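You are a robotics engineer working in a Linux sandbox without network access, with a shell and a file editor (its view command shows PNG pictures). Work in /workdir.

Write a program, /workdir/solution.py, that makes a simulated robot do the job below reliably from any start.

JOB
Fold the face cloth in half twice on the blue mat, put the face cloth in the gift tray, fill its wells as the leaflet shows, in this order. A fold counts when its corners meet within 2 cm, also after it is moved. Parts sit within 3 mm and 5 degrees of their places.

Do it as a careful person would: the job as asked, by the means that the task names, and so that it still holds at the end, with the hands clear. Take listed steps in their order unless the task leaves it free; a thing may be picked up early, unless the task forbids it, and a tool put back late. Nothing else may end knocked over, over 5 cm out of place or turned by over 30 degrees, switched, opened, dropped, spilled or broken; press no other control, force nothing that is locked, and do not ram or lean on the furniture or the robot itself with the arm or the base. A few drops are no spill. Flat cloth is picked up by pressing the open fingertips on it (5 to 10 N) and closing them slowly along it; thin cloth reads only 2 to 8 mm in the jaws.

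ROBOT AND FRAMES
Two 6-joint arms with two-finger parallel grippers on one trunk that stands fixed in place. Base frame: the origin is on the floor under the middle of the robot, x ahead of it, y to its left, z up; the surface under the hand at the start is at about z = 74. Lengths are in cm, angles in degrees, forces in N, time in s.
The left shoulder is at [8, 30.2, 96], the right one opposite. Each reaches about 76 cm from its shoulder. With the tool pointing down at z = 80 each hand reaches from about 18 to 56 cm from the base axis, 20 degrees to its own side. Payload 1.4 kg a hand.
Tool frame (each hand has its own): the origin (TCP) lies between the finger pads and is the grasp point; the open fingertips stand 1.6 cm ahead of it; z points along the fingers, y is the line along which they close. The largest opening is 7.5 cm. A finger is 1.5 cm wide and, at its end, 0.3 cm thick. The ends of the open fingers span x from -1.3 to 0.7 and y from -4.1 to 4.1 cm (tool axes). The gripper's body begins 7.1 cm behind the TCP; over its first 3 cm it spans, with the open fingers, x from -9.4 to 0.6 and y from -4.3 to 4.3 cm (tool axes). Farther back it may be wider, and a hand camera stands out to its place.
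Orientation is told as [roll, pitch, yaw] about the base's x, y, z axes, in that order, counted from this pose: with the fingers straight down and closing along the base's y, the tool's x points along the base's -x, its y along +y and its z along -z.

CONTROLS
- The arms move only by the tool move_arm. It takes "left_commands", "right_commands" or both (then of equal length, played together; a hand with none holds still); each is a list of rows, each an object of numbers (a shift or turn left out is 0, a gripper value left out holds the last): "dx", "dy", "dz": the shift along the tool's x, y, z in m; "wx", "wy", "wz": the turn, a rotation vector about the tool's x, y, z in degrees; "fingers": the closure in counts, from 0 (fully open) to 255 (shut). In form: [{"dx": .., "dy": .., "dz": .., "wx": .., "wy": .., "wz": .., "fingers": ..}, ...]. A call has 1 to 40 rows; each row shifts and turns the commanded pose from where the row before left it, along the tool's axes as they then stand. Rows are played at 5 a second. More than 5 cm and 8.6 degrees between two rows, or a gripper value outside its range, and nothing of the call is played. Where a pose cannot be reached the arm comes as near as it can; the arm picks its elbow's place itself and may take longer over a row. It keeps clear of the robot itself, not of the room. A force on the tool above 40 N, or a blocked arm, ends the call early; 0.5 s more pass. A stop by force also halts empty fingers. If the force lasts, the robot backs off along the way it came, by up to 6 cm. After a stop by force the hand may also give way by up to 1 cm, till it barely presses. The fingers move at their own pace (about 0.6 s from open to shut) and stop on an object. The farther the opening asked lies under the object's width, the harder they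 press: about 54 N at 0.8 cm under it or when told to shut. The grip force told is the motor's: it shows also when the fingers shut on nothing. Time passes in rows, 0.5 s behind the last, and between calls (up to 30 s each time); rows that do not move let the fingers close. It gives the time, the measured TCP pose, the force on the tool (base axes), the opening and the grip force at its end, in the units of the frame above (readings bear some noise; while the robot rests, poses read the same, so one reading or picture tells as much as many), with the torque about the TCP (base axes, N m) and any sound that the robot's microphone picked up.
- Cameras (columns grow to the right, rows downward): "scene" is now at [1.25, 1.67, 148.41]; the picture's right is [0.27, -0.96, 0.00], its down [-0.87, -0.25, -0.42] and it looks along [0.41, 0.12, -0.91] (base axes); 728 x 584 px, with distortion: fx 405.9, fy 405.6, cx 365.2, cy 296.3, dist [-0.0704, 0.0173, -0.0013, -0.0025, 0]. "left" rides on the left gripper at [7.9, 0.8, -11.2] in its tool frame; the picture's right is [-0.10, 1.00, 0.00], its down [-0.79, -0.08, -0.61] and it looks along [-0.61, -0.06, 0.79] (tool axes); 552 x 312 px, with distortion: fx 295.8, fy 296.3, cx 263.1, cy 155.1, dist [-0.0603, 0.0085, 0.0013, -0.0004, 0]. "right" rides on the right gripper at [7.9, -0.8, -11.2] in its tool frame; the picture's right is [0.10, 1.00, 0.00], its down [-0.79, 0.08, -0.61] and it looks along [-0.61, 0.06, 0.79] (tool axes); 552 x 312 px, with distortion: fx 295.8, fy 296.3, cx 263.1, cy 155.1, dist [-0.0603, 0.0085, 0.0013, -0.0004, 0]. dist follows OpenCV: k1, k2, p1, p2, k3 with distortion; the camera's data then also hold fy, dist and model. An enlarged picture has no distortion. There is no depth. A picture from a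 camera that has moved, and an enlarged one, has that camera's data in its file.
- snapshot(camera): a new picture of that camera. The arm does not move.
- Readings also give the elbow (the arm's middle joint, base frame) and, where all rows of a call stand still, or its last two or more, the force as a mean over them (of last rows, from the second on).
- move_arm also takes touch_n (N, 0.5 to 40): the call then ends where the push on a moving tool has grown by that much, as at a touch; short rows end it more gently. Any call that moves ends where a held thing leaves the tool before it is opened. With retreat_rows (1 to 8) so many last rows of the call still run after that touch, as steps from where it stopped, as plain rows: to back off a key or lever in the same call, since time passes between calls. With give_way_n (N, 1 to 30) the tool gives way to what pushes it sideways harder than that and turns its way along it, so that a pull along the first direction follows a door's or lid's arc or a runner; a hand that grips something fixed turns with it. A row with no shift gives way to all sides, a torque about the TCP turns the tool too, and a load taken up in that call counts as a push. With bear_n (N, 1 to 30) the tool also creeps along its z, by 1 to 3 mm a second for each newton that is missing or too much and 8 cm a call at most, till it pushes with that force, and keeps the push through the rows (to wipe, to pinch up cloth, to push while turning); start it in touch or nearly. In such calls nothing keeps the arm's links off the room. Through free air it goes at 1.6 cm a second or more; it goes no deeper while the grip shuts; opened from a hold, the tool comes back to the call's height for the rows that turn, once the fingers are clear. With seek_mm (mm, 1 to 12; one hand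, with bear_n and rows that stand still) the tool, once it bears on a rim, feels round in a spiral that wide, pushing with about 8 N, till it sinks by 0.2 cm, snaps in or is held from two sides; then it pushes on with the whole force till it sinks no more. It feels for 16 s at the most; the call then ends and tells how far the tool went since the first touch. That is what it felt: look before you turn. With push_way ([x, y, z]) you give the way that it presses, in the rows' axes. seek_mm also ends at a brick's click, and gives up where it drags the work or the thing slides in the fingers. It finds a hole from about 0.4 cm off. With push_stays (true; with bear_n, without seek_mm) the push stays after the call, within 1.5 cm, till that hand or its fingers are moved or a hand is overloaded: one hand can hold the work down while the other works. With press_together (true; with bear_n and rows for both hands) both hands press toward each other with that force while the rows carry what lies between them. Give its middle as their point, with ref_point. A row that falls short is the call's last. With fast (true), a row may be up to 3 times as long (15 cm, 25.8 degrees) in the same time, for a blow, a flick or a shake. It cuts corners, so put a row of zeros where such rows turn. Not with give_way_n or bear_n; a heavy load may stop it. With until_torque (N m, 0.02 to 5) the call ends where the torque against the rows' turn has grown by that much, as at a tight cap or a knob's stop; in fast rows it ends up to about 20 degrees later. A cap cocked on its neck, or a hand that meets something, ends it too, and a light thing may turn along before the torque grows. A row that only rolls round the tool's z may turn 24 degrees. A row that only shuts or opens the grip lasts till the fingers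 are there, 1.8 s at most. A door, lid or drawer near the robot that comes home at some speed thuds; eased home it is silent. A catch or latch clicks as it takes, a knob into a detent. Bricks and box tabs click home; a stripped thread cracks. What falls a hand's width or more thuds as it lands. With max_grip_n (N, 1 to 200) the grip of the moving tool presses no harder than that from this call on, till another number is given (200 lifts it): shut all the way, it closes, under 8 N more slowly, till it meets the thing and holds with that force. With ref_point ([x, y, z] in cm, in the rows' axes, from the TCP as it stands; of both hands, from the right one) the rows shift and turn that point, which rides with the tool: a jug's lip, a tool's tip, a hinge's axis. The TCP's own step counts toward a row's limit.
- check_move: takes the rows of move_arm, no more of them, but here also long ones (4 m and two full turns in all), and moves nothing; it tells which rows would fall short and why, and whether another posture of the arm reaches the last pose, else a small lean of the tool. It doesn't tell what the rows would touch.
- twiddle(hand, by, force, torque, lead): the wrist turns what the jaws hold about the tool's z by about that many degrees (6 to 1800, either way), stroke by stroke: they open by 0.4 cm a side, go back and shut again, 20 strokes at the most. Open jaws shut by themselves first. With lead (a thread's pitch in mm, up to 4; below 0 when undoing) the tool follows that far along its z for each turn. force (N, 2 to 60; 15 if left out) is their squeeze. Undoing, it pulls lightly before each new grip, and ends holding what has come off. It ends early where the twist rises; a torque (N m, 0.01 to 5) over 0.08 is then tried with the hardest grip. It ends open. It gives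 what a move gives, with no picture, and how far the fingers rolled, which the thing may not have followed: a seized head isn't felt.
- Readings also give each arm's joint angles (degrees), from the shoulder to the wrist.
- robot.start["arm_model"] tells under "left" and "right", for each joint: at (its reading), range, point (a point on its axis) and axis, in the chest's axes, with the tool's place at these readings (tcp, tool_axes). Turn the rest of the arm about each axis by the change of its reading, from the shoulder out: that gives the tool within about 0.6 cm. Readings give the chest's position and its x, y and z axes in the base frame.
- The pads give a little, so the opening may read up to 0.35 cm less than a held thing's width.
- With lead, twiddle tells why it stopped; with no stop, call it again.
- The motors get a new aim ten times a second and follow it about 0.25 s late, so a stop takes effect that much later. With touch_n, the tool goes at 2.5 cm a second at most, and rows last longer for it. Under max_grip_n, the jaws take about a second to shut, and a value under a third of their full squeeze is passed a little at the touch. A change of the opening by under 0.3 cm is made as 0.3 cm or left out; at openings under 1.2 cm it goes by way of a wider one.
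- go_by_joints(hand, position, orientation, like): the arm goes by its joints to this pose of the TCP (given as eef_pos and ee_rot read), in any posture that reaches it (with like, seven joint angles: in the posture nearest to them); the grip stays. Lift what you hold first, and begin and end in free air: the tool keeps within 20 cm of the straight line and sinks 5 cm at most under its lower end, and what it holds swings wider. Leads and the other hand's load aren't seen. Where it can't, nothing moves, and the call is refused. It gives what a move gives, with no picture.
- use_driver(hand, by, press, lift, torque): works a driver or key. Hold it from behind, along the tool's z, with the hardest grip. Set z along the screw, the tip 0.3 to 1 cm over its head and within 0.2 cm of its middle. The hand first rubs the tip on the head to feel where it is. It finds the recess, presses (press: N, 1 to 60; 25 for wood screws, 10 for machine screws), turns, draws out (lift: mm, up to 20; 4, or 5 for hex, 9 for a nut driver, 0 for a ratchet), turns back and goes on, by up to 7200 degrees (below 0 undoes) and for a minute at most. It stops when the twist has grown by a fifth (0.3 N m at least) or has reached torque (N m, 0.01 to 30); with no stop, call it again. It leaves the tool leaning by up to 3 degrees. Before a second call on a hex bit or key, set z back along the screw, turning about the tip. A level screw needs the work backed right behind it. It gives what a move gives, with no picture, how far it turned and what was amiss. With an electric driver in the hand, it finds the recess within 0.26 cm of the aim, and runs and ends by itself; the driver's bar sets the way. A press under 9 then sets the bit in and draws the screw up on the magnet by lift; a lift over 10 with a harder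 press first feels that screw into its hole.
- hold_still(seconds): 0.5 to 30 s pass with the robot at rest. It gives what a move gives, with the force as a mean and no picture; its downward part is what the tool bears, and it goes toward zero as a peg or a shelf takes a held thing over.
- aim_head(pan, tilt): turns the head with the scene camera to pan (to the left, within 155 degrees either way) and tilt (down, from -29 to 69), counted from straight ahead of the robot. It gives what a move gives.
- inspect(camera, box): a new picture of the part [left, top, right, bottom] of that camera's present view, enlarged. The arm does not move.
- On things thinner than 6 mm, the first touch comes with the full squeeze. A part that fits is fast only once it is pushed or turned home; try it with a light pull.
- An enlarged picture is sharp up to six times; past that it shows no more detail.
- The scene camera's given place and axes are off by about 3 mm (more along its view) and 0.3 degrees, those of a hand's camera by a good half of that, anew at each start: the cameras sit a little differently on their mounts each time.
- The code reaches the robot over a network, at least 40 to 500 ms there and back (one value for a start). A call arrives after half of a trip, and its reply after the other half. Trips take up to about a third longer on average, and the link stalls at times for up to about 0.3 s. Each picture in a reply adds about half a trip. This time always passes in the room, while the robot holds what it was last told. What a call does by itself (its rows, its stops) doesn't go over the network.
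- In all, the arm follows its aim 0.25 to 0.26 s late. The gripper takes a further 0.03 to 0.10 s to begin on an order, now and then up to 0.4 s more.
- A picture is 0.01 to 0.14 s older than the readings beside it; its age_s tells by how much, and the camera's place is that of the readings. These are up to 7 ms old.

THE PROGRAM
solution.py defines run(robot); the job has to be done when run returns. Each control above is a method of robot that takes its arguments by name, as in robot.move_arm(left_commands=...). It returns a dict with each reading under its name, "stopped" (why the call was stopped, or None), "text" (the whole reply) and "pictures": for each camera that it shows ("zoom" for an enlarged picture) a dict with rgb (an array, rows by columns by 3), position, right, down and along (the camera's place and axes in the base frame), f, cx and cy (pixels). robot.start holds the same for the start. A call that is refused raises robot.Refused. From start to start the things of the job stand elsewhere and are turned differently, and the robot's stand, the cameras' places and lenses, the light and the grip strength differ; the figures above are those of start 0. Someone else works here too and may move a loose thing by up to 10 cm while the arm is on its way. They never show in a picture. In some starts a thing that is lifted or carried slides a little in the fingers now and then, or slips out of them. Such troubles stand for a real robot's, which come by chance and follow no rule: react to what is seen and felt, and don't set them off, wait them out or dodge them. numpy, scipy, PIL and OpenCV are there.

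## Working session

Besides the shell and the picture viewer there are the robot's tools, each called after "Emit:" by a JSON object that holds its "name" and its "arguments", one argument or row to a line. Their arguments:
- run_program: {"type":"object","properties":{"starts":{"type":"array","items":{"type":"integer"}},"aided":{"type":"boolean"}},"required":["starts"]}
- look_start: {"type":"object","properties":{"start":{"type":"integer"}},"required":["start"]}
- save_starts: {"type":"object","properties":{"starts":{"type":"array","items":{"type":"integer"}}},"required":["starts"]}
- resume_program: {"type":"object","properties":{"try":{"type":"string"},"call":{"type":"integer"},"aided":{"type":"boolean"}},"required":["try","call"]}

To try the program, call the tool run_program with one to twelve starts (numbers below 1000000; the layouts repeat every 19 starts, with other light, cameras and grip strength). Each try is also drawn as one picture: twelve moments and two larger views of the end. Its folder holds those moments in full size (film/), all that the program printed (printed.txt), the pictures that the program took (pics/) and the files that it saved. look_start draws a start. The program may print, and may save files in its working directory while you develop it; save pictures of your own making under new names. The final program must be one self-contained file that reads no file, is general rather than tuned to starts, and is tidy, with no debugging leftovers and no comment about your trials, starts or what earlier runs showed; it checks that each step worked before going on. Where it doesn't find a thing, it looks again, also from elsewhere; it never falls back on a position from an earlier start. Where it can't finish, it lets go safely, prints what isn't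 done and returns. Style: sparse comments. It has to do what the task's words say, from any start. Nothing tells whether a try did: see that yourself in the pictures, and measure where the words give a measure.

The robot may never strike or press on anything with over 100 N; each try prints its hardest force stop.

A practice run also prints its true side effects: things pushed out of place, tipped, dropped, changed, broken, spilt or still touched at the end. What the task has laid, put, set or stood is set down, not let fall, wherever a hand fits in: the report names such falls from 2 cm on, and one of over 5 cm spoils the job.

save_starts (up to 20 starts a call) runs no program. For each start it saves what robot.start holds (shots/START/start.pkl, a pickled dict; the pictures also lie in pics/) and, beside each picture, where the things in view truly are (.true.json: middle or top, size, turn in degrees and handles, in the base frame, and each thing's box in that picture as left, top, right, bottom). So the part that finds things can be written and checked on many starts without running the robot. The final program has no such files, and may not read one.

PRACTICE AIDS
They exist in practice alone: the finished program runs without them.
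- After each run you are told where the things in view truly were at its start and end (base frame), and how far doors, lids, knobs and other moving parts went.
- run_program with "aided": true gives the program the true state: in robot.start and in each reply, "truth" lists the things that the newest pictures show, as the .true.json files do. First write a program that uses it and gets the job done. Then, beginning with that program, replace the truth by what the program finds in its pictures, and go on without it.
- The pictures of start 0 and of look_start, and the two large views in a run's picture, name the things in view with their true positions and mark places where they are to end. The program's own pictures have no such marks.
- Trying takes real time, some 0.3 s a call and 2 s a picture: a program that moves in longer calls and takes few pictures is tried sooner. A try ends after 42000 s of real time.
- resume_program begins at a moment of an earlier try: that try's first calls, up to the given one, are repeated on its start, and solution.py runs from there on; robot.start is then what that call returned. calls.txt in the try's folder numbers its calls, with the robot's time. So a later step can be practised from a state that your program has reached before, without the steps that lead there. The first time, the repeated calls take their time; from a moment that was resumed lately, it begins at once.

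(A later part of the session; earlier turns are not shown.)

```bash
cd /workdir && cat src/j_cloth.py
```

```text
class Hold:
    """A hand at a point of the cloth's edge, or at many. A stage is: run in from that point, height, tip, opening."""

    def __init__(self, hand, flip, lean, edge, inward, floor=MAT_Z):
        self.hand, self.flip, self.lean = hand, flip, lean
        self.edge, self.inward = at(edge, floor), inward

    def moved(self, edge, inward, floor=MAT_Z):
        return Hold(self.hand, self.flip, self.lean, edge, inward, floor)

    def pose(self, stage):
        R = tipped(self.inward + 90 * self.flip, self.lean, self.inward, stage[2])
        p = self.edge + way(self.inward) * stage[0] + UP * stage[1] - R @ FINGERTIP
        return p, np.broadcast_to(R, p.shape + (3,))

    def path(self, stages):
        return [self.pose(stage) for stage in stages]

    def ease(self, room, stages):
        ease = np.full(self.edge.shape[:-1] or 1, 1.8)
        for stage in stages:
            p, R = self.pose(stage)
            left = ease > 0
            if left.any():
                ease[left] = np.minimum(ease[left], room.ease(self.hand, p.reshape(-1, 3)[left], R.reshape(-1, 3, 3)[left], stage[3]))
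        return ease


class Pinch:
    """The inner finger stands on the cloth at this depth, and the outer one slides in from beside the edge."""

    def __init__(self, depth, tip, press=0, least=0.0, held=0.0):
        self.depth, self.tip, self.press, self.least, self.held = depth, tip, press, least, held
        self.height = 0.5 + held / 2
        self.opening = min((depth + 0.9) / way(tip)[0], 7.5)
        self.stages = [self.stage(self.opening), self.stage(0.4, 4)]

    def stage(self, opening, lift=0):
        half = way(self.tip) * opening / 2
        return self.depth - half[0], 0.1 + abs(half[1]) + lift, self.tip, opening


class Folder:
    """Spreads the cloth, folds it twice and puts it in the tray."""
    CORNER, STACK, UNPINCH = Pinch(3.2, 0, 7, 0.15), Pinch(6.6, 10, 9, 0.5, 1.3), Pinch(6.6, -20)
    # Pinches for the two-layered end, with the outer finger ever lower, and the openings that tell of both layers.
    ENDS = [(Pinch(4.3, tip, 9, 0.58), wanted) for tip, wanted in ((4, (0.55, 1.2)), (7, (0.55, 1.2)), (9, (0.55, 7.5)), (7, (0.0, 7.5)))]
    INSET, END_FROM_EDGE, STACK_FROM_END = 2.0, (4.3, 4.35), 4.2
    STRIPE, SPRING_BACK, END_RUN = 11.25, 1.0, {1: 0.15, -1: -0.3}
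    # The second fold draws the outer layer in, so the first lays the inner one a little aside and slack.
    ASIDE, SLACK = 1.2, 0.4
    HANG = [(2, 16.5, 25, 0.4)] + [(-4, 27.9, 25, 0.4)] * 4
    LAY = [(-3, 25.4, 25, 0.4), (3.5, 21.4, 25, 0.4), (15.5, 9.4, 25, 0.4)]
    BACK = [(12, 9.5, 25, 0.4), (7, 5.8, 25, 0.4), (2.8, 2.6, 25, 0.4)]
    DROP = [(2.4, 1.8, 25, 3.0), (-0.3, 5.2, 17, 3.0), (-1.3, 8.6, 0, 3.0)]
    END_UP = [(7, 4.3, 0, 0.8)]
    END_OVER = [(-13.5, 8.5, -10, 0.8), (-7.1, 6.5, -25, 0.8)]
    END_DOWN = [(-3.9, 4, -25, 0.8), (-4.25, 4, -25, 0.8)]
    END_DROP = [(-3.85, 3, -25, 4.3), (-2.5, 3.5, 0, 4.3), (0.6, 4.1, 20, 4.3), (3.6, 4.6, 20, 4.3), (3.9, 8.5, 10, 4.3)]
    STACK_UP = [(8.5, 4.5, 25, 1.2), (11.3, 9, 25, 1.2), (12, 15.2, 25, 1.2)]
    STACK_DOWN = [(14, 14.7, 25, 1.2), (14, 9.2, 25, 1.2), (11, 6.5, 25, 1.2), (8.6, 4.5, 25, 1.2)]
    STACK_DROP = [(6.8, 2.6, 12, 1.2), UNPINCH.stage(1.2, 2.6), UNPINCH.stage(5.4, 1.9), UNPINCH.stage(5.4, 8)]

    def __init__(self, worker):
        self.worker, self.room = worker, worker.room
        self.ahead, self.side, self.seen = 0.0, 1, None
        self.done, self.tried = 0, []
        self.ways = list(product(worker.hands, (1, -1), (0, 15, 30, -15)))

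    def mask(self, view, area, in_tray=False):
        w = self.worker
        hidden = cover(view, [w.board.box()] + [w.tray.box()] * (not in_tray) + [f.solid() for f in w.found.values()], 2)
        shown = cover(view, [at(area, MAT_Z)]) & cover(view, [at(w.mat_area, MAT_Z)]) & ~(hidden | w.robot_in(view))
        return cloth_mask(view, w.mat, shown, in_tray)

    def outline(self, round_about=None, levels=(CLOTH_TOP,), in_tray=False):
        """The cloth's outline, from an enlarged picture of that area or of where it is found."""
        w = self.worker
        if round_about is None:
            view = w.snap()
            self.seen = self.mask(view, rectangle(((w.back - w.mat_front) / 2, 55), ((w.back + w.mat_front) / 2, 15)))
            round_about = outline_of(view, self.seen)
            if not len(round_about):
                raise Mishap('the cloth is not to be seen')
        low, high = round_about[:, :2].min(0) - 3, round_about[:, :2].max(0) + 3
        low[0] = max(low[0], w.mat_front + 0.3)
        area = rectangle((high - low) / 2, (high + low) / 2)
        view = w.zoom(w.view, at(area, MAT_Z + 1))
        return outline_of(view, self.mask(view, area, in_tray), levels)

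    def quad(self, layers, length):
        """The corners of the folded cloth, if it lies square with about that length."""
        quad = quad_of(self.outline(levels=CLOTH_TOP + np.array([0, 0.8 * (layers - 1)])), self.ahead)
        if quad is None or abs(dist(quad, np.roll(quad, -1, 0)) - [CLOTH_SIDE / 2, length] * 2).max() > 2.6:
            raise Mishap('the folded cloth does not lie square')
        self.ahead = heading(quad[2] - quad[1]) - 90
        return quad

    def unmoved(self):
        """Whether what shows of the cloth's rim is where it was seen."""
        w, view = self.worker, self.worker.snap()
        cloth, mat = cloth_and_mat(view, w.mat)
        clear = w.robot_in(view) == 0
        inside = clear & ndi.binary_erosion(self.seen, iterations=3)
        return (mat > np.maximum(cloth, 0.4))[inside].sum() < 30 + 0.03 * inside.sum()

    def edge_seen(self, hand, ends, out, height):
        """How far out from these two points the hand's camera sees the cloth's edge, or None."""
        view = self.worker.snap(hand)
        shown = self.worker.fingers_in(view, hand) == 0
        cloth = warm_share(view, shown & (cover(view, [np.vstack([ends - 3.2 * out, ends + 4.2 * out])]) > 0))
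        return edge_offsets(view, cloth * shown, (1 - cloth) * shown, ends[:, :2], out, MAT_Z + height, 3.2)

    def sighted(self, hold, height):
        """The hold, moved onto the cloth's edge as the hand's own camera sees it."""
        out = -way(hold.inward)
        offsets = self.edge_seen(hold.hand, hold.edge + np.cross(UP, out) * [[-1.8], [1.8]], out, height)
        if offsets is None:
            return hold
        if abs(offsets.mean()) > 2.2:
            raise Mishap('the edge of the cloth is not where it was')
        return hold.moved(hold.edge + out * offsets.mean(), hold.inward)

    def slide(self, hold, stages, openings, shift=0.0, **options):
        """Moves the hand in step with its fingers, which are quicker by a row."""
        poses = hold.path(stages[1:] + stages[-1:] * 2)
        self.worker.move({hold.hand: [(p + shift, R, opening) for (p, R), opening in zip(poses, np.r_[openings, openings[-1]])]}, **options)

    def pinch(self, hold, pinch):
        w, hand = self.worker, hold.hand
        above, R = hold.pose(pinch.stage(pinch.opening))
        w.go(hand, above + UP * 1.3)
        w.settle([hand])
        push = dict(bear_n=pinch.press, push_way=(R.T @ -UP).tolist())
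        w.stay(hand, 7, may_stop=True, **dict(push, bear_n=3.0))
        w.stay(hand, 7, may_stop=True, **push)
        miss, openings = hand.p - above, np.linspace(pinch.opening, 0, 9)
        self.slide(hold, [pinch.stage(a) for a in openings.clip(pinch.held)], openings, miss, may_stop=True, max_grip_n=200, **push)
        if hand.opening > pinch.held + 1.4 or hand.grip < 5:
            w.jaws([hand], 0)
        caught = hand.opening
        w.go(hand, hand.p + UP * 1.5)
        return caught > pinch.least and hand.opening > 0.15

    def put_back(self, hold, pinch):
        openings, lift = np.linspace(0.8, pinch.opening, 6), 0.5 if hold.hand.opening > 0.15 else 4
        self.worker.move({hold.hand: hold.path([pinch.stage(0.8, lift)])})
        self.slide(hold, [pinch.stage(a, lift) for a in openings], openings, may_stop=True)
        self.worker.move({hold.hand: hold.path([pinch.stage(pinch.opening, 4)])}, step=2)

    def grasp(self, holds, pinch, tries=1, wanted=(0.0, 7.5)):
        """Pinches the cloth, and puts it back if the fingers do not hold the wanted thickness."""
        w = self.worker
        for hold in holds:
            w.jaws([hold.hand], pinch.opening)
            w.travel(hold.hand, *hold.pose(pinch.stage(pinch.opening, 4)))
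        if not self.unmoved():
            raise Mishap('the cloth was moved')
        if w.tray_moved():
            raise Mishap('the tray was moved')
        for hold in holds:
            for _ in range(tries):
                hold = self.sighted(hold, pinch.height)
                if self.pinch(hold, pinch) and wanted[0] < hold.hand.opening < wanted[1]:
                    break
                self.put_back(hold, pinch)
            else:
                raise Mishap('the %s fingers did not catch the cloth well' % hold.hand.name)

    def carry(self, holds, stages, step=1.5):
        self.worker.move({hold.hand: hold.path(stages) for hold in holds}, step=step)
        if any(hold.hand.opening < 0.15 for hold in holds):
            raise Mishap('the cloth slipped from the fingers')

    def hanging(self, hands):
        """A solid round the cloth that hangs from these hands."""
        spread = 5 if len(hands) > 1 else 8
        below = [hand.p + grid((-spread, spread), (-spread, spread), (0, MAT_Z - hand.p[2])) for hand in hands]
        return [np.vstack(below)]

    def let_go(self, holds, stages):
        w, hands = self.worker, [hold.hand for hold in holds]
        self.carry(holds, stages[:1])
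        w.jaws(hands, stages[0][3])
        self.carry(holds, stages[1:], 2)
        w.park(*hands)

    def corner_hold(self, hand, flip, lean, corner, yaw, side):
        """A hand on the edge that leaves the corner with that heading; side is 1 at the edge's left end."""
        return Hold(hand, flip, lean, corner + way(yaw)[..., :2] * self.INSET, yaw - 90 * side)

    def corner_holds(self, ends):
        """For the right and the left hand, the ways to hold its end of an edge."""
        return [[self.corner_hold(hand, hand.side, lean, *end, hand.side) for lean in leans]
                for hand, end, leans in zip(self.worker.hands[::-1], ends, ((20, 30, 10, 38), (10, 20, 0, 30)))]

    def apart(self, *holds):
        """The gap between the two hands as they pinch."""
        one, other = (Room.BALLS[:, :3] @ R.T + p for p, R in (hold.pose(self.CORNER.stage(0.4)) for hold in holds))
        return (dist(one[:, None], other) - Room.BALLS[:, 3:] - Room.BALLS[:, 3]).min()

    def plan_corners(self, pairs):
        """Holds for both hands on one of these pairs of corners, or None."""
        for right, left in pairs:
            ways = self.corner_holds([(right.p, right.ahead), (left.p, left.behind)])
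            ways = [[(hold.ease(self.room, self.CORNER.stages)[0], i, hold) for i, hold in enumerate(some)] for some in ways]
            fit, holds = max(((min(one, other, self.apart(a, b) - 1.5, 1.0) - (i + j) / 50, [a, b])
                              for (one, i, a), (other, j, b) in product(*ways)), key=lambda option: option[0])
            if fit > 0.45:
                return holds

    def gaps(self, rims):
        return np.minimum(self.room.gap(rims, far=5.0), rims[..., 0].min(-1) - self.worker.mat_front + 1)

    def drags(self, outline, held, other, side):
        """Ways to drag one corner till its edge is taut: how well both hands then get at that edge, the hold, and where it ends."""
        goals = held.p + grid(np.arange(-20, 21, 2), np.arange(-20, 21, 2))
        goals = goals[dist(goals, other.p) > (25 if other.flaw < 2.2 else 32)]
        if held.flaw > 3.5 or not len(goals):
            return
        trails = goals + unit(other.p - goals) * np.minimum(dist(goals, other.p), 26.5)[:, None]
        rim, yaws = outline[::8], heading(trails - goals)
        share = (dist(rim, other.p) / (dist(rim, other.p) + dist(rim, held.p)))[:, None]
        swept = rim + share * (goals - held.p)[:, None] + (1 - share) * (trails - other.p)[:, None]
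        value = np.minimum(self.gaps(at(swept, MAT_Z)), 3.5) / 2 - dist(goals, held.p) / 15 - held.flaw / 5
        ways = self.corner_holds([(goals, yaws), (trails, yaws + 180)][::-side])
        value += np.min([np.max([hold.ease(self.room, self.CORNER.stages) for hold in some], 0) for some in ways], 0).clip(-3, 1.3)
        some, yaw = np.argsort(-value)[:25], held.behind if side > 0 else held.ahead
        for how in self.ways:
            hold, there = self.corner_hold(*how, held.p, yaw, side), self.corner_hold(*how, goals[some], yaws[some], side)
            ease = np.minimum(hold.ease(self.room, self.CORNER.stages), there.ease(self.room, self.DROP)).clip(max=1.0)
            total = value[some] + ease + 5 * (ease > 0.3) - abs(hold.lean) / 100 - abs(wrap(yaws[some] - yaw)) / 150
            best = total.argmax()
            if ease[best] > 0:
                yield total[best], hold, hold.moved(there.edge[best], there.inward[best])

    def plan_drag(self, outline, pairs):
        """Where no two corners show on one edge, a corner's edge is drawn out of the heap."""
        edges = [(pair[k], pair[1 - k], 2 * k - 1) for pair in pairs[:1] for k in (0, 1)]
        edges = edges or [(corner, Corner(outline, round((corner.run - side * CLOTH_SIDE) / 0.2)), side)
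                          for corner in corners_of(outline)[:3] for side in (1, -1)]
        drags = [drag for edge in edges for drag in self.drags(outline, *edge)]
        if not drags:
            raise Mishap('no corner of the cloth is in reach')
        return max(drags, key=lambda drag: drag[0])[1:]

    def free_corners(self):
        """Holds on two corners of one edge; the cloth is dragged by one corner until there are such."""
        for _ in range(4):
            outline = self.outline()
            pairs = corner_pairs(outline)
            holds = self.plan_corners(pairs)
            if holds:
                return holds
            hold, there = self.plan_drag(outline, pairs)
            self.grasp([hold], self.CORNER, 2)
            self.carry([there], self.BACK[-1:])
            self.let_go([there], self.DROP)
        raise Mishap('two corners of the cloth could not be got at')

    def edge_hold(self, hand, lean, origin, ahead, slack=0.0):
        """A hand at its end of the edge that has its middle at origin; the more it leans, the lower its corner hangs."""
        place = origin + way(ahead + 90)[..., :2] * hand.side * ((CLOTH_SIDE - slack) / 2 - self.INSET)
        return Hold(hand, -hand.side, lean, place, ahead, MAT_Z + lean / 30)

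    def tray_holds(self, hold, middle):
        """The four ways to lay the cloth in the tray; middle is from the held edge to its middle, along and across."""
        tray = self.worker.tray
        inward = tray.pose[2] + 90 * np.arange(4)
        return hold.moved(tray.world(Tray.COMPARTMENT) - turn(UP, inward) @ at(middle, 0), inward, MAT_Z + Tray.FLOOR)

    def plan_spread(self, holds):
        """Where to lay the cloth out so that all later steps are in reach: its near edge's middle, heading, leans, and the end to fold over."""
        w, room = self.worker, self.room
        x = grid(np.arange(max(27, w.mat_front + 4.5), 39, 1.5), np.arange(-2, 38, 0.75), np.arange(-18, 19, 6))
        rim = along(rectangle((8.5, CLOTH_SIDE / 2), (8.5, 0)), 1.5)[0]
        gaps = self.gaps(at(x[:, None, :2], MAT_Z) + at(rim, 0) @ turn(UP, x[:, 2]).swapaxes(1, 2))
        x, gaps = (a[gaps > min(1.5, gaps.max() - 0.5)] for a in (x, gaps))
        leans, stages = (10, 20, 30), [self.HANG[-1], self.LAY[-1]] + self.DROP
        first = np.array([[self.edge_hold(hold.hand, lean, x[:, :2], x[:, 2]).ease(room, stages) - abs(lean - hold.lean) / 40
                           for lean in leans] for hold in holds])
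        keep = np.argsort(-first.max(1).min(0) - np.minimum(gaps, 3.5) / 2)[:300]
        x, gaps, first, scores = x[keep], gaps[keep], first[..., keep], []
        for side in (1, -1):
            def end(side, run):
                return x[:, :2] + (way(x[:, 2]) * run + way(x[:, 2] + 90) * side * CLOTH_SIDE / 2)[:, :2], x[:, 2] - 90 * side
            second = [self.second_ease(Hold(*how, *end(side, 4.5)), end(-side, 4.5)[0]) for how in self.ways]
            near = x[:, :2] - way(x[:, 2] + 90)[:, :2] * side * (CLOTH_SIDE / 2 - self.STACK_FROM_END)
            third = [self.stack_ease(Hold(*how, near, x[:, 2]), (7.2 + self.SPRING_BACK, side * (7 - self.STACK_FROM_END))).max(0) for how in self.ways]
            ease = np.array([*first.max(1), np.max(second, 0), np.max(third, 0)])
            scores.append(ease.min(0) + 0.1 * ease.sum(0) + np.minimum(gaps, 3.5) / 2 - abs(x[:, 2]) / 60 - x[:, 0] / 60 + 0.15 * side)
        other, best = np.unravel_index(np.argmax(scores), np.shape(scores))
        return x[best, :2], x[best, 2], [leans[e[:, best].argmax()] for e in first], 1 - 2 * other

    def fold_once(self):
        """Hangs the cloth by two corners, lays over half of it down, and brings those corners back onto the other two."""
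        w, holds = self.worker, self.free_corners()
        origin, ahead, leans, self.side = self.plan_spread(holds)
        hands = [hold.hand for hold in holds]

        def edge(slack=0.0):
            return [self.edge_hold(hand, lean, origin, ahead, slack) for hand, lean in zip(hands, leans)]
        self.grasp(holds, self.CORNER, 3)
        self.carry(holds, [self.CORNER.stage(0.4, 6.5)], 2.5)
        w.settle(hands, 0.3, 1)
        self.carry(edge(), self.HANG, 2.5)
        if w.tray_moved(self.hanging(hands)):
            origin, ahead, leans, self.side = self.plan_spread(holds)
            self.carry(edge(), self.HANG[1:], 2.5)
        for again in range(3):
            if again:
                self.carry(edge(), self.LAY[1::-1] + self.HANG[1:], 2.5)
            self.carry(edge(), self.LAY)
            corners = self.laid_corners(origin, ahead)
            if corners is not None:
                break
        else:
            raise Mishap('the cloth did not lie out flat')
        self.ahead, shifts = heading(corners[1] - corners[0]) - 90, np.zeros(2)
        for enough in (0.5, 0.6, np.inf):
            origin = corners.mean(0) + (way(self.ahead) * shifts.mean() - way(self.ahead + 90) * self.side * self.ASIDE)[:2]
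            ahead = self.ahead + np.degrees((shifts[0] - shifts[1]) / CLOTH_SIDE)
            self.carry(edge(self.SLACK), self.BACK)
            w.settle(hands, 0.2, 2)
            leads = self.corner_leads(corners)
            if leads is None or abs(leads).max() < enough:
                break
            self.carry(edge(self.SLACK), self.BACK[1::-1])
            shifts = (shifts - 0.8 * leads).clip(-1.3, 1.3)
        self.let_go(edge(self.SLACK), self.DROP)

    def laid_corners(self, origin, ahead):
        """The right and the left corner that lie on the mat; None unless a straight edge runs between them."""
        outline = self.outline(origin + rectangle((5, 15), (2, 0)) @ turn(UP, ahead)[:2, :2].T)
        found = [corner for corner in corners_of(outline) if corner.flaw < 3]
        ends = [origin + way(ahead + 90 * side)[:2] * CLOTH_SIDE / 2 for side in (-1, 1)]
        corners = np.array([min((corner.p for corner in found), key=lambda p: dist(p, end), default=origin) for end in ends])
        if dist(corners, ends).max() < 6 and abs(dist(*corners) - CLOTH_SIDE) < 1.3:
            run, off = ((outline - corners.mean(0)) @ turn(UP, heading(corners[1] - corners[0]))[:2, :2]).T
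            if np.ptp(off[(abs(run) < 12.5) & (off > -4)]) < 0.85:
                return corners

    def corner_leads(self, corners):
        """How far the two held corners would come to lie ahead of these, told by the stripe on the top layer."""
        w, out = self.worker, way(self.ahead)
        view = w.zoom(w.view, [at(corners, MAT_Z) + out * run for run in (-3, 17)])
        shares = colour_shares(view, w.mat)
        return edge_offsets(view, shares['cream'] + shares['white'], shares['purple'], corners + out[:2] * self.STRIPE, out, MAT_Z + 2)

    def second_ease(self, hold, goal):
        ease = np.minimum(hold.ease(self.room, self.ENDS[0][0].stages), hold.moved(goal, hold.inward).ease(self.room, self.END_OVER + self.END_DROP))
        return ease.clip(max=1.3) - (hold.lean / 30) ** 2 - 0.3 * (hold.lean < 0)

    def choose(self, edge, inward, score):
        """The best hold at this point of an edge; one that has failed before counts for less."""
        how = max(self.ways, key=lambda how: score(Hold(*how, edge, inward)) - 0.15 * self.tried.count(how))
        self.tried.append(how)
        return Hold(*how, edge, inward)

    def onto_end(self, hold, corner):
        """The hold, moved onto the end that lies at this corner as the hand's own camera sees it."""
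        out = way(hold.inward)
        offsets = self.edge_seen(hold.hand, at(corner, MAT_Z) + way(self.ahead) * [[0.5], [11]], out, 1.2)
        run = (at(corner, MAT_Z) - hold.edge) @ out + (-0.3 if offsets is None else offsets[0])
        bunched = 1.5 * max(0, hold.hand.opening - 0.72)
        return hold.moved(hold.edge + out * (run + self.END_RUN[self.side] + bunched), hold.inward)

    def fold_twice(self):
        """Brings one end over onto the other."""
        w, quad = self.worker, self.quad(2, CLOTH_SIDE)
        near, far = quad[[0, 3]][::-self.side], quad[[1, 2]][::-self.side]
        start, goal = near + unit(far - near) * np.c_[list(self.END_FROM_EDGE)]
        hold = self.choose(start, self.ahead - 90 * self.side, lambda hold: self.second_ease(hold, goal)[0] + 0.1 * hold.flip * self.side)
        pinch, wanted = self.ENDS[min(len(self.tried), len(self.ENDS)) - 1]
        self.grasp([hold], pinch, wanted=wanted)
        self.carry([hold], self.END_UP)
        over = hold.moved(goal, hold.inward)
        self.carry([over], self.END_OVER)
        over = self.onto_end(over, near[1])
        self.carry([over], self.END_DOWN)
        w.settle([hold.hand], 0.15, 2)
        self.let_go([over], self.END_DROP)

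    def stack_ease(self, hold, middle):
        there = self.tray_holds(hold, middle).ease(self.room, self.STACK_DOWN[:2] + self.STACK_DROP)
        return np.minimum(hold.ease(self.room, self.STACK.stages + self.STACK_UP[-1:]), there[:, None]) - abs(hold.lean) / 60

    def near_edge(self, quad):
        """Where the folded cloth is held, the heading in from there, and the way from there to its middle."""
        open_end, spine = quad[[0, 3][::self.side]]
        edge, inward = open_end + unit(spine - open_end) * self.STACK_FROM_END, heading(quad[0] - quad[3]) + 90
        return edge, inward, turn(UP, -inward)[:2, :2] @ (quad.mean(0) - edge) + [self.SPRING_BACK, 0]

    def unpinch(self, hold):
        """Lets go while the inner finger pins the layers, so that they do not slide."""
        w, openings = self.worker, np.linspace(1.2, 5.4, 6)
        self.carry([hold], self.STACK_DROP[:2])
        w.settle([hold.hand], 0.2, 1)
        self.carry([hold], [self.UNPINCH.stage(1.2, 1.9)])
        self.slide(hold, [self.UNPINCH.stage(a, 1.9) for a in openings], openings)
        self.carry([hold], self.STACK_DROP[-1:])

    def to_tray(self):
        """Lifts the folded cloth by its near edge and drags it down into the tray."""
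        w, (edge, inward, middle) = self.worker, self.near_edge(self.quad(4, CLOTH_SIDE / 2))

        def scores(hold):
            turns = wrap(self.tray_holds(hold, middle).inward - inward)
            return np.minimum(self.stack_ease(hold, middle)[:, 0], 1.2 - abs(hold.lean) / 60) - abs(turns) / 600
        hold = self.choose(edge, inward, lambda hold: scores(hold).max())
        hand = hold.hand
        self.grasp([hold], self.STACK)
        self.carry([hold], self.STACK_UP)
        w.settle([hand], 0.3, 1)
        for _ in range(4):
            there, best = self.tray_holds(hold, middle), scores(hold).argmax()
            over = hold.moved(there.edge[best], there.inward[best], there.edge[best, 2])
            above = over.pose(self.STACK_DOWN[0])
            w.move({hand: list(zip(*hand.kin.arc(hand.aim, above, 4))) + [above] * 3}, step=2.5)
            if not w.tray_moved(self.hanging([hand])):
                self.carry([over], self.STACK_DOWN[1:])
                if not w.tray_moved(self.hanging([hand])):
                    break
                self.carry([over], self.STACK_UP)
        with suppress(Mishap):
            self.unpinch(over)
        self.back_off()

    def check_in_tray(self):
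        w = self.worker
        area = w.tray.world(at(rectangle((9.5, 9.5), Tray.COMPARTMENT[:2]), 0))
        outline = self.outline(area, CLOTH_TOP + Tray.FLOOR + np.array([0, 2.4]), True)
        if len(outline) < 150 or outside_by(area[:, :2], outline).max() > 1.5:
            raise Mishap('the cloth does not lie in the tray')
        w.cloth_packed = True

    def back_off(self):
        """Lays down what the hands hold of the cloth, and takes them away."""
        w = self.worker
        for hand in w.hands:
            hand.resync()
        holding = [hand for hand in w.hands if hand.width == 0 and hand.opening > 0.15]
        if holding:
            drops = [max(0, hand.p[2] - MAT_Z - 7) for hand in holding]
            w.move({hand: [(hand.p + drop * (way(self.ahead) / 2 - UP), hand.R)] for hand, drop in zip(holding, drops)}, 1.5, may_stop=True)
        away = [hand for hand in w.hands if not w.parked(hand)]
        if away:
            w.jaws(away, 4.0, may_stop=True)
            w.move({hand: [(at(hand.p, max(hand.p[2], MAT_Z + 12)), hand.R)] for hand in away}, 2, may_stop=True)
        for hand in away:
            w.park(hand)

    def step(self):
        self.worker.survey()
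        (self.fold_once, self.fold_twice, self.to_tray, self.check_in_tray)[self.done]()
        self.done, self.tried = self.done + 1, []

    def fold_and_pack(self):
        persist(self.step, self.back_off, lambda: self.done == 4, 11)
```

```bash
cd /workdir && cat src/k_pack.py
```

```text
PAD = np.array([-0.3, 0.0, 0.9])
YAWS = np.arange(0.0, 360.0, 15.0)


class Grip:
    """The fingers on a good that lies level with these axes; p and R are the good's pose in the tool's axes."""

    def __init__(self, good, axes, yaw, lean):
        self.good, self.yaw, self.lean = good, yaw, lean
        self.R = grip_axes(yaw, lean).T @ axes
        self.p = PAD - self.R[:, 2] * good.handle * (1 if turns_left(axes) < 2 else -1)
        self.width = good.extent(self.R[1])
        self.opening = min(self.width + 1.8, 7.5)
        self.cost = abs(lean - 10) / 100 + self.width / 20

    @property
    def points(self):
        return self.good.corners @ self.R.T + self.p

    def tool(self, p, R):
        """The tool's pose when the good has this one."""
        R = R @ self.R.T
        return p - R @ self.p, R

    def leans(self):
        """The leans at which the good can be set down, each with its axes there at no yaw."""
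        leans = [lean for lean in self.lean + np.array([0, -90, 90]) if abs(lean) < 65]
        return [(lean, self.good.levelled(grip_axes(0, lean) @ self.R)) for lean in leans]


def grips_on(good, axes):
    upright = abs(axes[2, 2]) > 0.9
    yaws = YAWS if good.round and upright else heading(axes[:, 0 if upright else 2]) + 90 * np.arange(4)
    leans = (range(-20, 41, 10), range(-45, 51, 5), range(-40, 41, 10))[turns_left(axes)]
    grips = [Grip(good, axes, yaw, lean) for yaw in yaws for lean in leans]
    return [grip for grip in grips if grip.width < 6.8 and (good.name != 'brush' or abs(grip.R[1, 2]) < 0.5 or not upright)]


class Planner:
    """Chooses a good's next move: into its well, or to a spot on the mat from which it gets nearer to that."""
    ENOUGH = 0.25

    def __init__(self, worker, good, failed=()):
        self.worker, self.room, self.good, self.failed, self.known = worker, worker.room, good, failed, {}
        spots = at(grid(np.arange(max(26, worker.mat_front + 6), 49, 3.0), np.arange(-12, 46, 3.0)), MAT_Z)
        gaps = self.room.gap(spots[:, None], but=[good.name], far=9.0)
        costs = dist(spots[:, :2], (34, 8)) / 40 - gaps / 6
        chosen = np.argsort(costs)[:36]
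        chosen = chosen[gaps[chosen] > min(5.5, gaps.max() - 0.5)]
        self.spots, self.costs = spots[chosen], (costs[chosen] - costs.min()) / 2

    def ease(self, hand, p, R, opening, back):
        return np.minimum(*(self.room.ease(hand, q, R, opening, [self.good.name]) for q in (p, p + back))).clip(max=1.0)

    def at_pick(self, hand, grips, found):
        p, R = map(np.array, zip(*(grip.tool(found.p, found.R) for grip in grips)))
        ease = np.zeros(len(grips))
        for opening in {grip.opening for grip in grips}:
            some = np.array([grip.opening == opening for grip in grips])
            ease[some] = self.ease(hand, p[some] + UP * 0.2, R[some], opening, -Packer.HOVER * R[some, :, 2])
        return ease - abs(R[:, 2, 1]) / 2

    def on_mat(self, hand, grip, lean, axes):
        """For each spot and yaw of the tool, how well the good is set down or picked up there."""
        height = self.good.extent(axes[2]) / 2 - (grip_axes(0, lean) @ grip.p)[2]
        key = hand, lean, round(height, 1)
            p, R = np.repeat(self.spots + UP * height, len(YAWS), 0), np.tile(grip_axes(YAWS, lean), (len(self.spots), 1, 1))
            self.known[key] = self.ease(hand, p + UP * 0.2, R, 7.0, -Packer.HOVER * R[..., 2]).reshape(-1, len(YAWS))

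    def at_well(self, hand, grip):
        """How well the good goes into its well in this grip, and its best axes there."""
        seat, axes = seated(self.good, self.worker.tray), grip.leans()[0][1]
        yaws = YAWS if self.good.round else heading(seat.R[:, 0]) - heading(axes[:, 0]) + np.array([0, 180])
        key = hand, grip.lean, grip.width, self.good.round or round(yaws[0]) % 360
            p, R = grip.tool(seat.p, turn(UP, yaws) @ axes)
            ease = np.minimum(self.ease(hand, p + UP * 0.7, R, grip.width + 0.8, 3.5 * UP) + 0.3, hand.margin(p, R) / 8)
            self.known[key] = ease.clip(max=1.0) + np.minimum(hand.margin(p, R), 40) / 400 - 0.1
        return self.known[key].max(), turn(UP, yaws[self.known[key].argmax()]) @ axes

    def onward(self, axes):
        """For each spot and each turn of the good there, how well its next step forward can be done."""
        key = tuple((axes[:, 2] if self.good.round else axes.ravel()).round().astype(int))
            best = np.full((len(self.spots), len(YAWS)), -1.0)
            for hand, grip in product(self.worker.hands, grips_on(self.good, axes)):
                goals = [self.on_mat(hand, grip, *down).max() for down in grip.leans() if turns_left(down[1]) < turns_left(axes)]
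                goal = self.at_well(hand, grip)[0] if turns_left(axes) == 0 else max(goals, default=0)
                if goal > 0:
                    here = np.roll(self.on_mat(hand, grip, grip.lean, axes), -round(grip.yaw / 15), 1)
                    best = np.maximum(best, np.minimum(here, goal) - grip.cost / 2)
            self.known[key] = best

    def moves(self, hand, grip, pick, direct):
        """Where the good can go in this grip: value, fit, hand, grip, place and axes; no place means its well."""
        turns = turns_left(grip.leans()[0][1])
        if direct and turns == 0:
            ease, axes = self.at_well(hand, grip)
            fit = min(pick, ease)
            yield fit + 0.1 * (pick + ease) + 3 * (fit > 2 * self.ENOUGH) - grip.cost, fit, hand, grip, None, axes
        for lean, axes in grip.leans():
            if turns_left(axes) <= turns:
                fit = np.minimum(pick, self.on_mat(hand, grip, lean, axes))
                value = fit + np.minimum(self.onward(axes), 0.8) - self.costs[:, None] - abs(wrap(YAWS - grip.yaw)) / 900 - grip.cost - 1
                value += (fit > self.ENOUGH) * (turns - turns_left(axes)) * 1.5
                i, j = np.unravel_index(value.argmax(), value.shape)
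                yield value[i, j], fit[i, j], hand, grip, self.spots[i] + UP * self.good.extent(axes[2]) / 2, turn(UP, YAWS[j]) @ axes

    def choose(self, moves):
        def worth(move):
            value, _, hand, grip = move[:4]
            return value - 0.3 * sum(hand is h and grip.width == g.width and abs(grip.lean - g.lean) <= 10 for h, g in self.failed)
        moves = [move for move in moves if move[1] > 0.05]
        if not moves:
            raise Mishap('the %s is out of reach' % self.good.name)
        self.best = max(moves, key=worth)
        return self.best[2:]

    def plan(self, found):
        level = self.good.levelled(found.R)
        grips, flat = grips_on(self.good, level), tilt_of(found.R @ level.T) < 6
        return self.choose(move for hand in self.worker.hands for grip, pick in zip(grips, self.at_pick(hand, grips, found))
                           if pick > 0 for move in self.moves(hand, grip, pick, flat))


class Packer:
    """Takes the goods to their wells."""
    HOVER = 6.0
    ASIDE = {'left': (15, 30, 88.5), 'right': (-25, 30, 88.5)}
    DEPTH = Tray.FOAM - Tray.FLOOR
    # Where a good is tried, in mm ahead and aside; the hand's camera is least sure along its view.
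    FEELERS = ((0, 0), (-2.5, 0), (2.5, 0), (-1, 2), (-1, -2), (-5, 0), (5, 0), (1.5, 2), (1.5, -2), (-3.5, 2), (-3.5, -2),
               (4, 2), (4, -2))

    def __init__(self, worker):
        self.worker, self.room, self.failed = worker, worker.room, []

    def fit_from(self, hand, view, found, spread, blurs):
        """The good's pose in a picture of the hand's camera; the spread is told up, across and along the view."""
        w, ray = self.worker, unit(found.p - view.pos)
        sight, across = Sight(view, w.mat, found.p, w.fingers_in(view, hand), faint=0.1), unit(np.cross(ray, hand.R[:, 0]))
        return free_fit(sight, found, np.c_[np.cross(across, ray), across, ray], np.array(spread), blurs + FINE)

    def pick(self, hand, grip, found):
        w = self.worker
        p, R = grip.tool(found.p, found.R)
        w.jaws([hand], grip.opening)
        w.travel(hand, p - R[:, 2] * self.HOVER, R)
        seen = found
        for back, spread, blurs in ((3.5, 0.65, COARSE), (1.8, 0.25, ())):
            view, before = w.snap(hand), seen
            seen = self.fit_from(hand, view, before, [spread] * 3 + [1.5] * 3, blurs)
            self.note('pick', hand, view, seen, before)
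            if seen.score < 0.55 or dist(seen.p, before.p) > 4.5 * spread:
                raise Mishap('the %s is not where it was' % found.good.name)
            p = grip.tool(seen.p, found.R)[0]
            w.go(hand, p - R[:, 2] * back, R, step=2)
            w.settle([hand], 0.15, 1)
        w.go(hand, p, step=1)
        w.settle([hand], 0.15, 2)
        w.jaws([hand], 0, max_grip_n=30 if found.good.round else 48)
        if abs(hand.opening + 0.1 - grip.width) > 0.5:
            raise Mishap('the fingers did not close on the %s' % found.good.name)
        grip.p = grip.p + hand.R.T @ (p - hand.p) * [1, 0, 1]
        hand.load = grip
        w.lose(found.good, p)

    def note(self, *a):
        pass

    def feel(self, hand, view):
        """Finds how the good sits in the fingers."""
        grip = hand.load
        held = Found(grip.good, hand.p + hand.R @ grip.p, hand.R @ grip.R)
        seen = self.fit_from(hand, view, held, (0.2, 0.08, 0.15, 0.2, 0.4, 0.3), ())
        self.note('feel', hand, view, seen, held)
        grip.p, grip.R = hand.R.T @ (seen.p - hand.p), hand.R.T @ seen.R
        return seen

    def bear(self, hand, force, rows, **options):
        self.worker.stay(hand, rows, bear_n=force, push_way=(hand.R.T @ -UP).tolist(), **options)

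    def release(self, hand, spare):
        w, width = self.worker, hand.load.width
        w.jaws([hand], min(width + spare, 7.5))
        hand.load = None
        hand.resync()
        w.go(hand, hand.p - unit(hand.R[:, 2] - UP) * self.HOVER, step=2)

    def set_down(self, hand, p, R):
        w, grip = self.worker, hand.load
        w.travel(hand, *grip.tool(p + UP * 1.5, R))
        self.feel(hand, w.snap(hand))
        w.go(hand, *grip.tool(p + UP * 0.4, R), step=1)
        w.settle([hand], 0.2, 1)
        self.bear(hand, 4, 6)
        found = Found(grip.good, at(hand.p + hand.R @ grip.p, p[2]), R)
        self.release(hand, 1.8)
        w.place(found)

    def sight_well(self, hand, R):
        """Brings the good over its well; gives the tool's pose with the good seated, as the hand's camera sees both."""
        w, grip = self.worker, hand.load
        seat, drift = seated(grip.good, w.tray).p, np.zeros(6)
        w.travel(hand, *grip.tool(seat + UP * (self.DEPTH + 2.8), R))
        for prior, height in (((0.6, 0.4), 1.4), ((0.25, 0.15), 0.6)):
            view = w.snap(hand)
            held = self.feel(hand, view)
            hidden = cover(view.shifted(drift), w.others(grip.good) + w.cloth_solid(w.tray), 4)
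            hidden |= w.fingers_in(view, hand) | cover(view, [held.solid()], 2)
            placed = place_camera(view.shifted(drift), w.tray, hidden, prior)
            if placed is None:
                raise Mishap('the tray is not where it was')
            drift = drift + placed[0]
            back = from_rotvec(-drift[:3])
            goal = Found(grip.good, view.pos + back @ (seat - view.pos - drift[3:]), back @ R)
            self.note('well', hand, view, goal, held)
            p, axes = grip.tool(goal.p, goal.R)
            self.lower(hand, p + UP * (self.DEPTH + height), axes)
        return p, axes

    def lower(self, hand, p, R):
        """The joints' friction acts alike only on the way down, so each correction comes from above."""
        hand.resync()
        self.worker.move({hand: [(p + UP * 0.7, R), (p, R)]}, step=0.5)
        if dist(hand.p, p) > 1.5:
            raise Mishap('the well is out of reach')

    def try_well(self, hand, p, R, rim):
        """Lets the good down at this pose of the tool; gives how far above that it comes to rest."""
        for _ in range(4):
            if dist(hand.p[:2], p[:2]) < 0.08 and hand.p[2] > p[2] + rim + 0.2:
                break
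            self.lower(hand, p + UP * (rim + 0.6), R)
        self.bear(hand, 5, 8)
        return hand.p[2] - p[2]

    def insert(self, hand, R):
        """Feels round the well till the good sinks in; the fingertips may then stand on the foam."""
        p, R = self.sight_well(hand, R)
        shortfall = MAT_Z + Tray.FOAM - (finger_points(hand.opening) @ R.T + p)[:, 2].min()
        if shortfall > 0.5:
            raise Mishap('the %s is held too low' % hand.load.good.name)
        sunk, heights = 0.45 + np.clip(shortfall + 0.1, 0, 0.3), [self.DEPTH]
        for shift in at(self.FEELERS, 0) / 10 @ turn(UP, heading(-R[:, 0])).T:
            rim = np.median(heights)
            heights.append(self.try_well(hand, p + shift, R, rim))
            if heights[-1] < max(sunk, rim - 0.85):
                return self.release(hand, 0.8)
        raise Mishap('the %s did not go into its well' % hand.load.good.name)

    def check_seated(self, good):
        """Looks whether the good stands in its well; if not, it counts as loose again."""
        w, seat = self.worker, seated(good, self.worker.tray)
        nearer = [solid for solid in w.others(good) if dist(solid.mean(0), w.view.pos) < dist(seat.p, w.view.pos)]
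        sight = w.sight(w.zoom(w.view, seat.solid(), 12), seat.p, nearer + w.cloth_solid(w.tray), MAT_Z + Tray.FOAM)
        inside, over = (free_fit(sight, one, seat.R, np.array([0.1, 0.1, 0.03, 0.5, 0.5, 1.5]), FINE) for one in (seat, seat.flipped()))
        amiss = free_fit(sight, seat, seat.R, np.array([0.5, 0.5, 0.5, 8, 8, 8]), COARSE + FINE)
        self.note('seat', None, sight.view, inside, amiss)
        self.note('seat', None, sight.view, over, amiss)
        w.packed = [other for other in w.packed if other is not good]
        upside_down = over.score > inside.score - 0.05 and dist(over.p, seat.p) < min(0.3, dist(inside.p, seat.p) - 0.12)
        upside_down = upside_down or sight.reads_upside_down(inside)
        if upside_down or inside.score < max(1.18, amiss.score - 0.2) or dist(inside.p, seat.p) > 0.36:
            w.lose(good, seat.p)
            if upside_down or amiss.score > 0.9:
                w.place(over if upside_down else amiss)
            raise Mishap('the %s does not sit in its well' % good.name)
        w.packed.append(good)
        w.place(seat)

    def onward(self, hand, direct):
        planner = Planner(self.worker, hand.load.good)
        return planner.choose(planner.moves(hand, hand.load, 1.0, direct))[2:]

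    def deliver(self, hand, p, R):
        w, grip = self.worker, hand.load
        if p is not None:
            self.set_down(hand, p, R)
            return w.park(hand)
        self.failed.append((hand, grip))
        self.insert(hand, R)
        w.park(hand)
        w.find_tray()
        self.check_seated(grip.good)

    def step(self, good):
        """Makes the good's next move. One that did not go in is set down for a new grip, unless the tray was moved."""
        w = self.worker
        for hand in w.hands:
            if hand.load:
                return self.deliver(hand, *self.onward(hand, w.tray_moved()))
        w.survey()
        if good.name not in w.found:
            raise Mishap('the %s is not to be seen' % good.name)
        found = w.close_look(w.found[good.name])
        if dist(found.p, seated(good, w.tray).p) < 0.4 and tilt_of(found.R) < 8:
            return w.packed.append(good)
        try:
            hand, grip, p, R = Planner(w, good, self.failed).plan(found)
            self.failed.append((hand, grip))
            self.pick(hand, grip, found)
            self.failed.pop()
        except Mishap:
            w.doubt(found)
            raise
        self.deliver(hand, p, R)

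    def back_off(self):
        """Gets the hands out of the way after a mishap; a good that is still held goes aside, out of the tray's sight line."""
        w = self.worker
        for hand in w.hands:
            hand.resync()
            if hand.load and hand.opening > hand.load.width - 0.6:
                w.go(hand, hand.p + UP * 3)
                w.travel(hand, *hand.kin.pose(np.r_[self.ASIDE[hand.name], hand.kin.polar(hand.p, hand.R)[3:]]))
            elif not w.parked(hand):
                if hand.load:
                    w.lose(hand.load.good, hand.p)
                hand.load = None
                w.jaws([hand], min(7.5, hand.opening + 1.5), may_stop=True)
                w.go(hand, hand.p - unit(hand.R[:, 2] - UP) * self.HOVER, step=2, may_stop=True)
                w.park(hand)

    def pack(self, good):
        self.failed = []
        persist(lambda: self.step(good), self.back_off, lambda: good in self.worker.packed, 14)

    def fill_wells(self):
        """Packs the goods in order, and looks at them all once more at the end."""
        w = self.worker
        for _ in range(3):
            for good in w.goods:
                if good not in w.packed:
                    self.pack(good)
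            for good in w.goods[:-1]:
                with suppress(Mishap):
                    self.check_seated(good)
            if len(w.packed) == len(w.goods):
                return
        raise Mishap('the goods do not stay in their wells')

    def put_away(self):
        """Sets a good that is still held down on the mat."""
        for hand in self.worker.hands:
            if hand.load:
                self.set_down(hand, *self.onward(hand, False))
```

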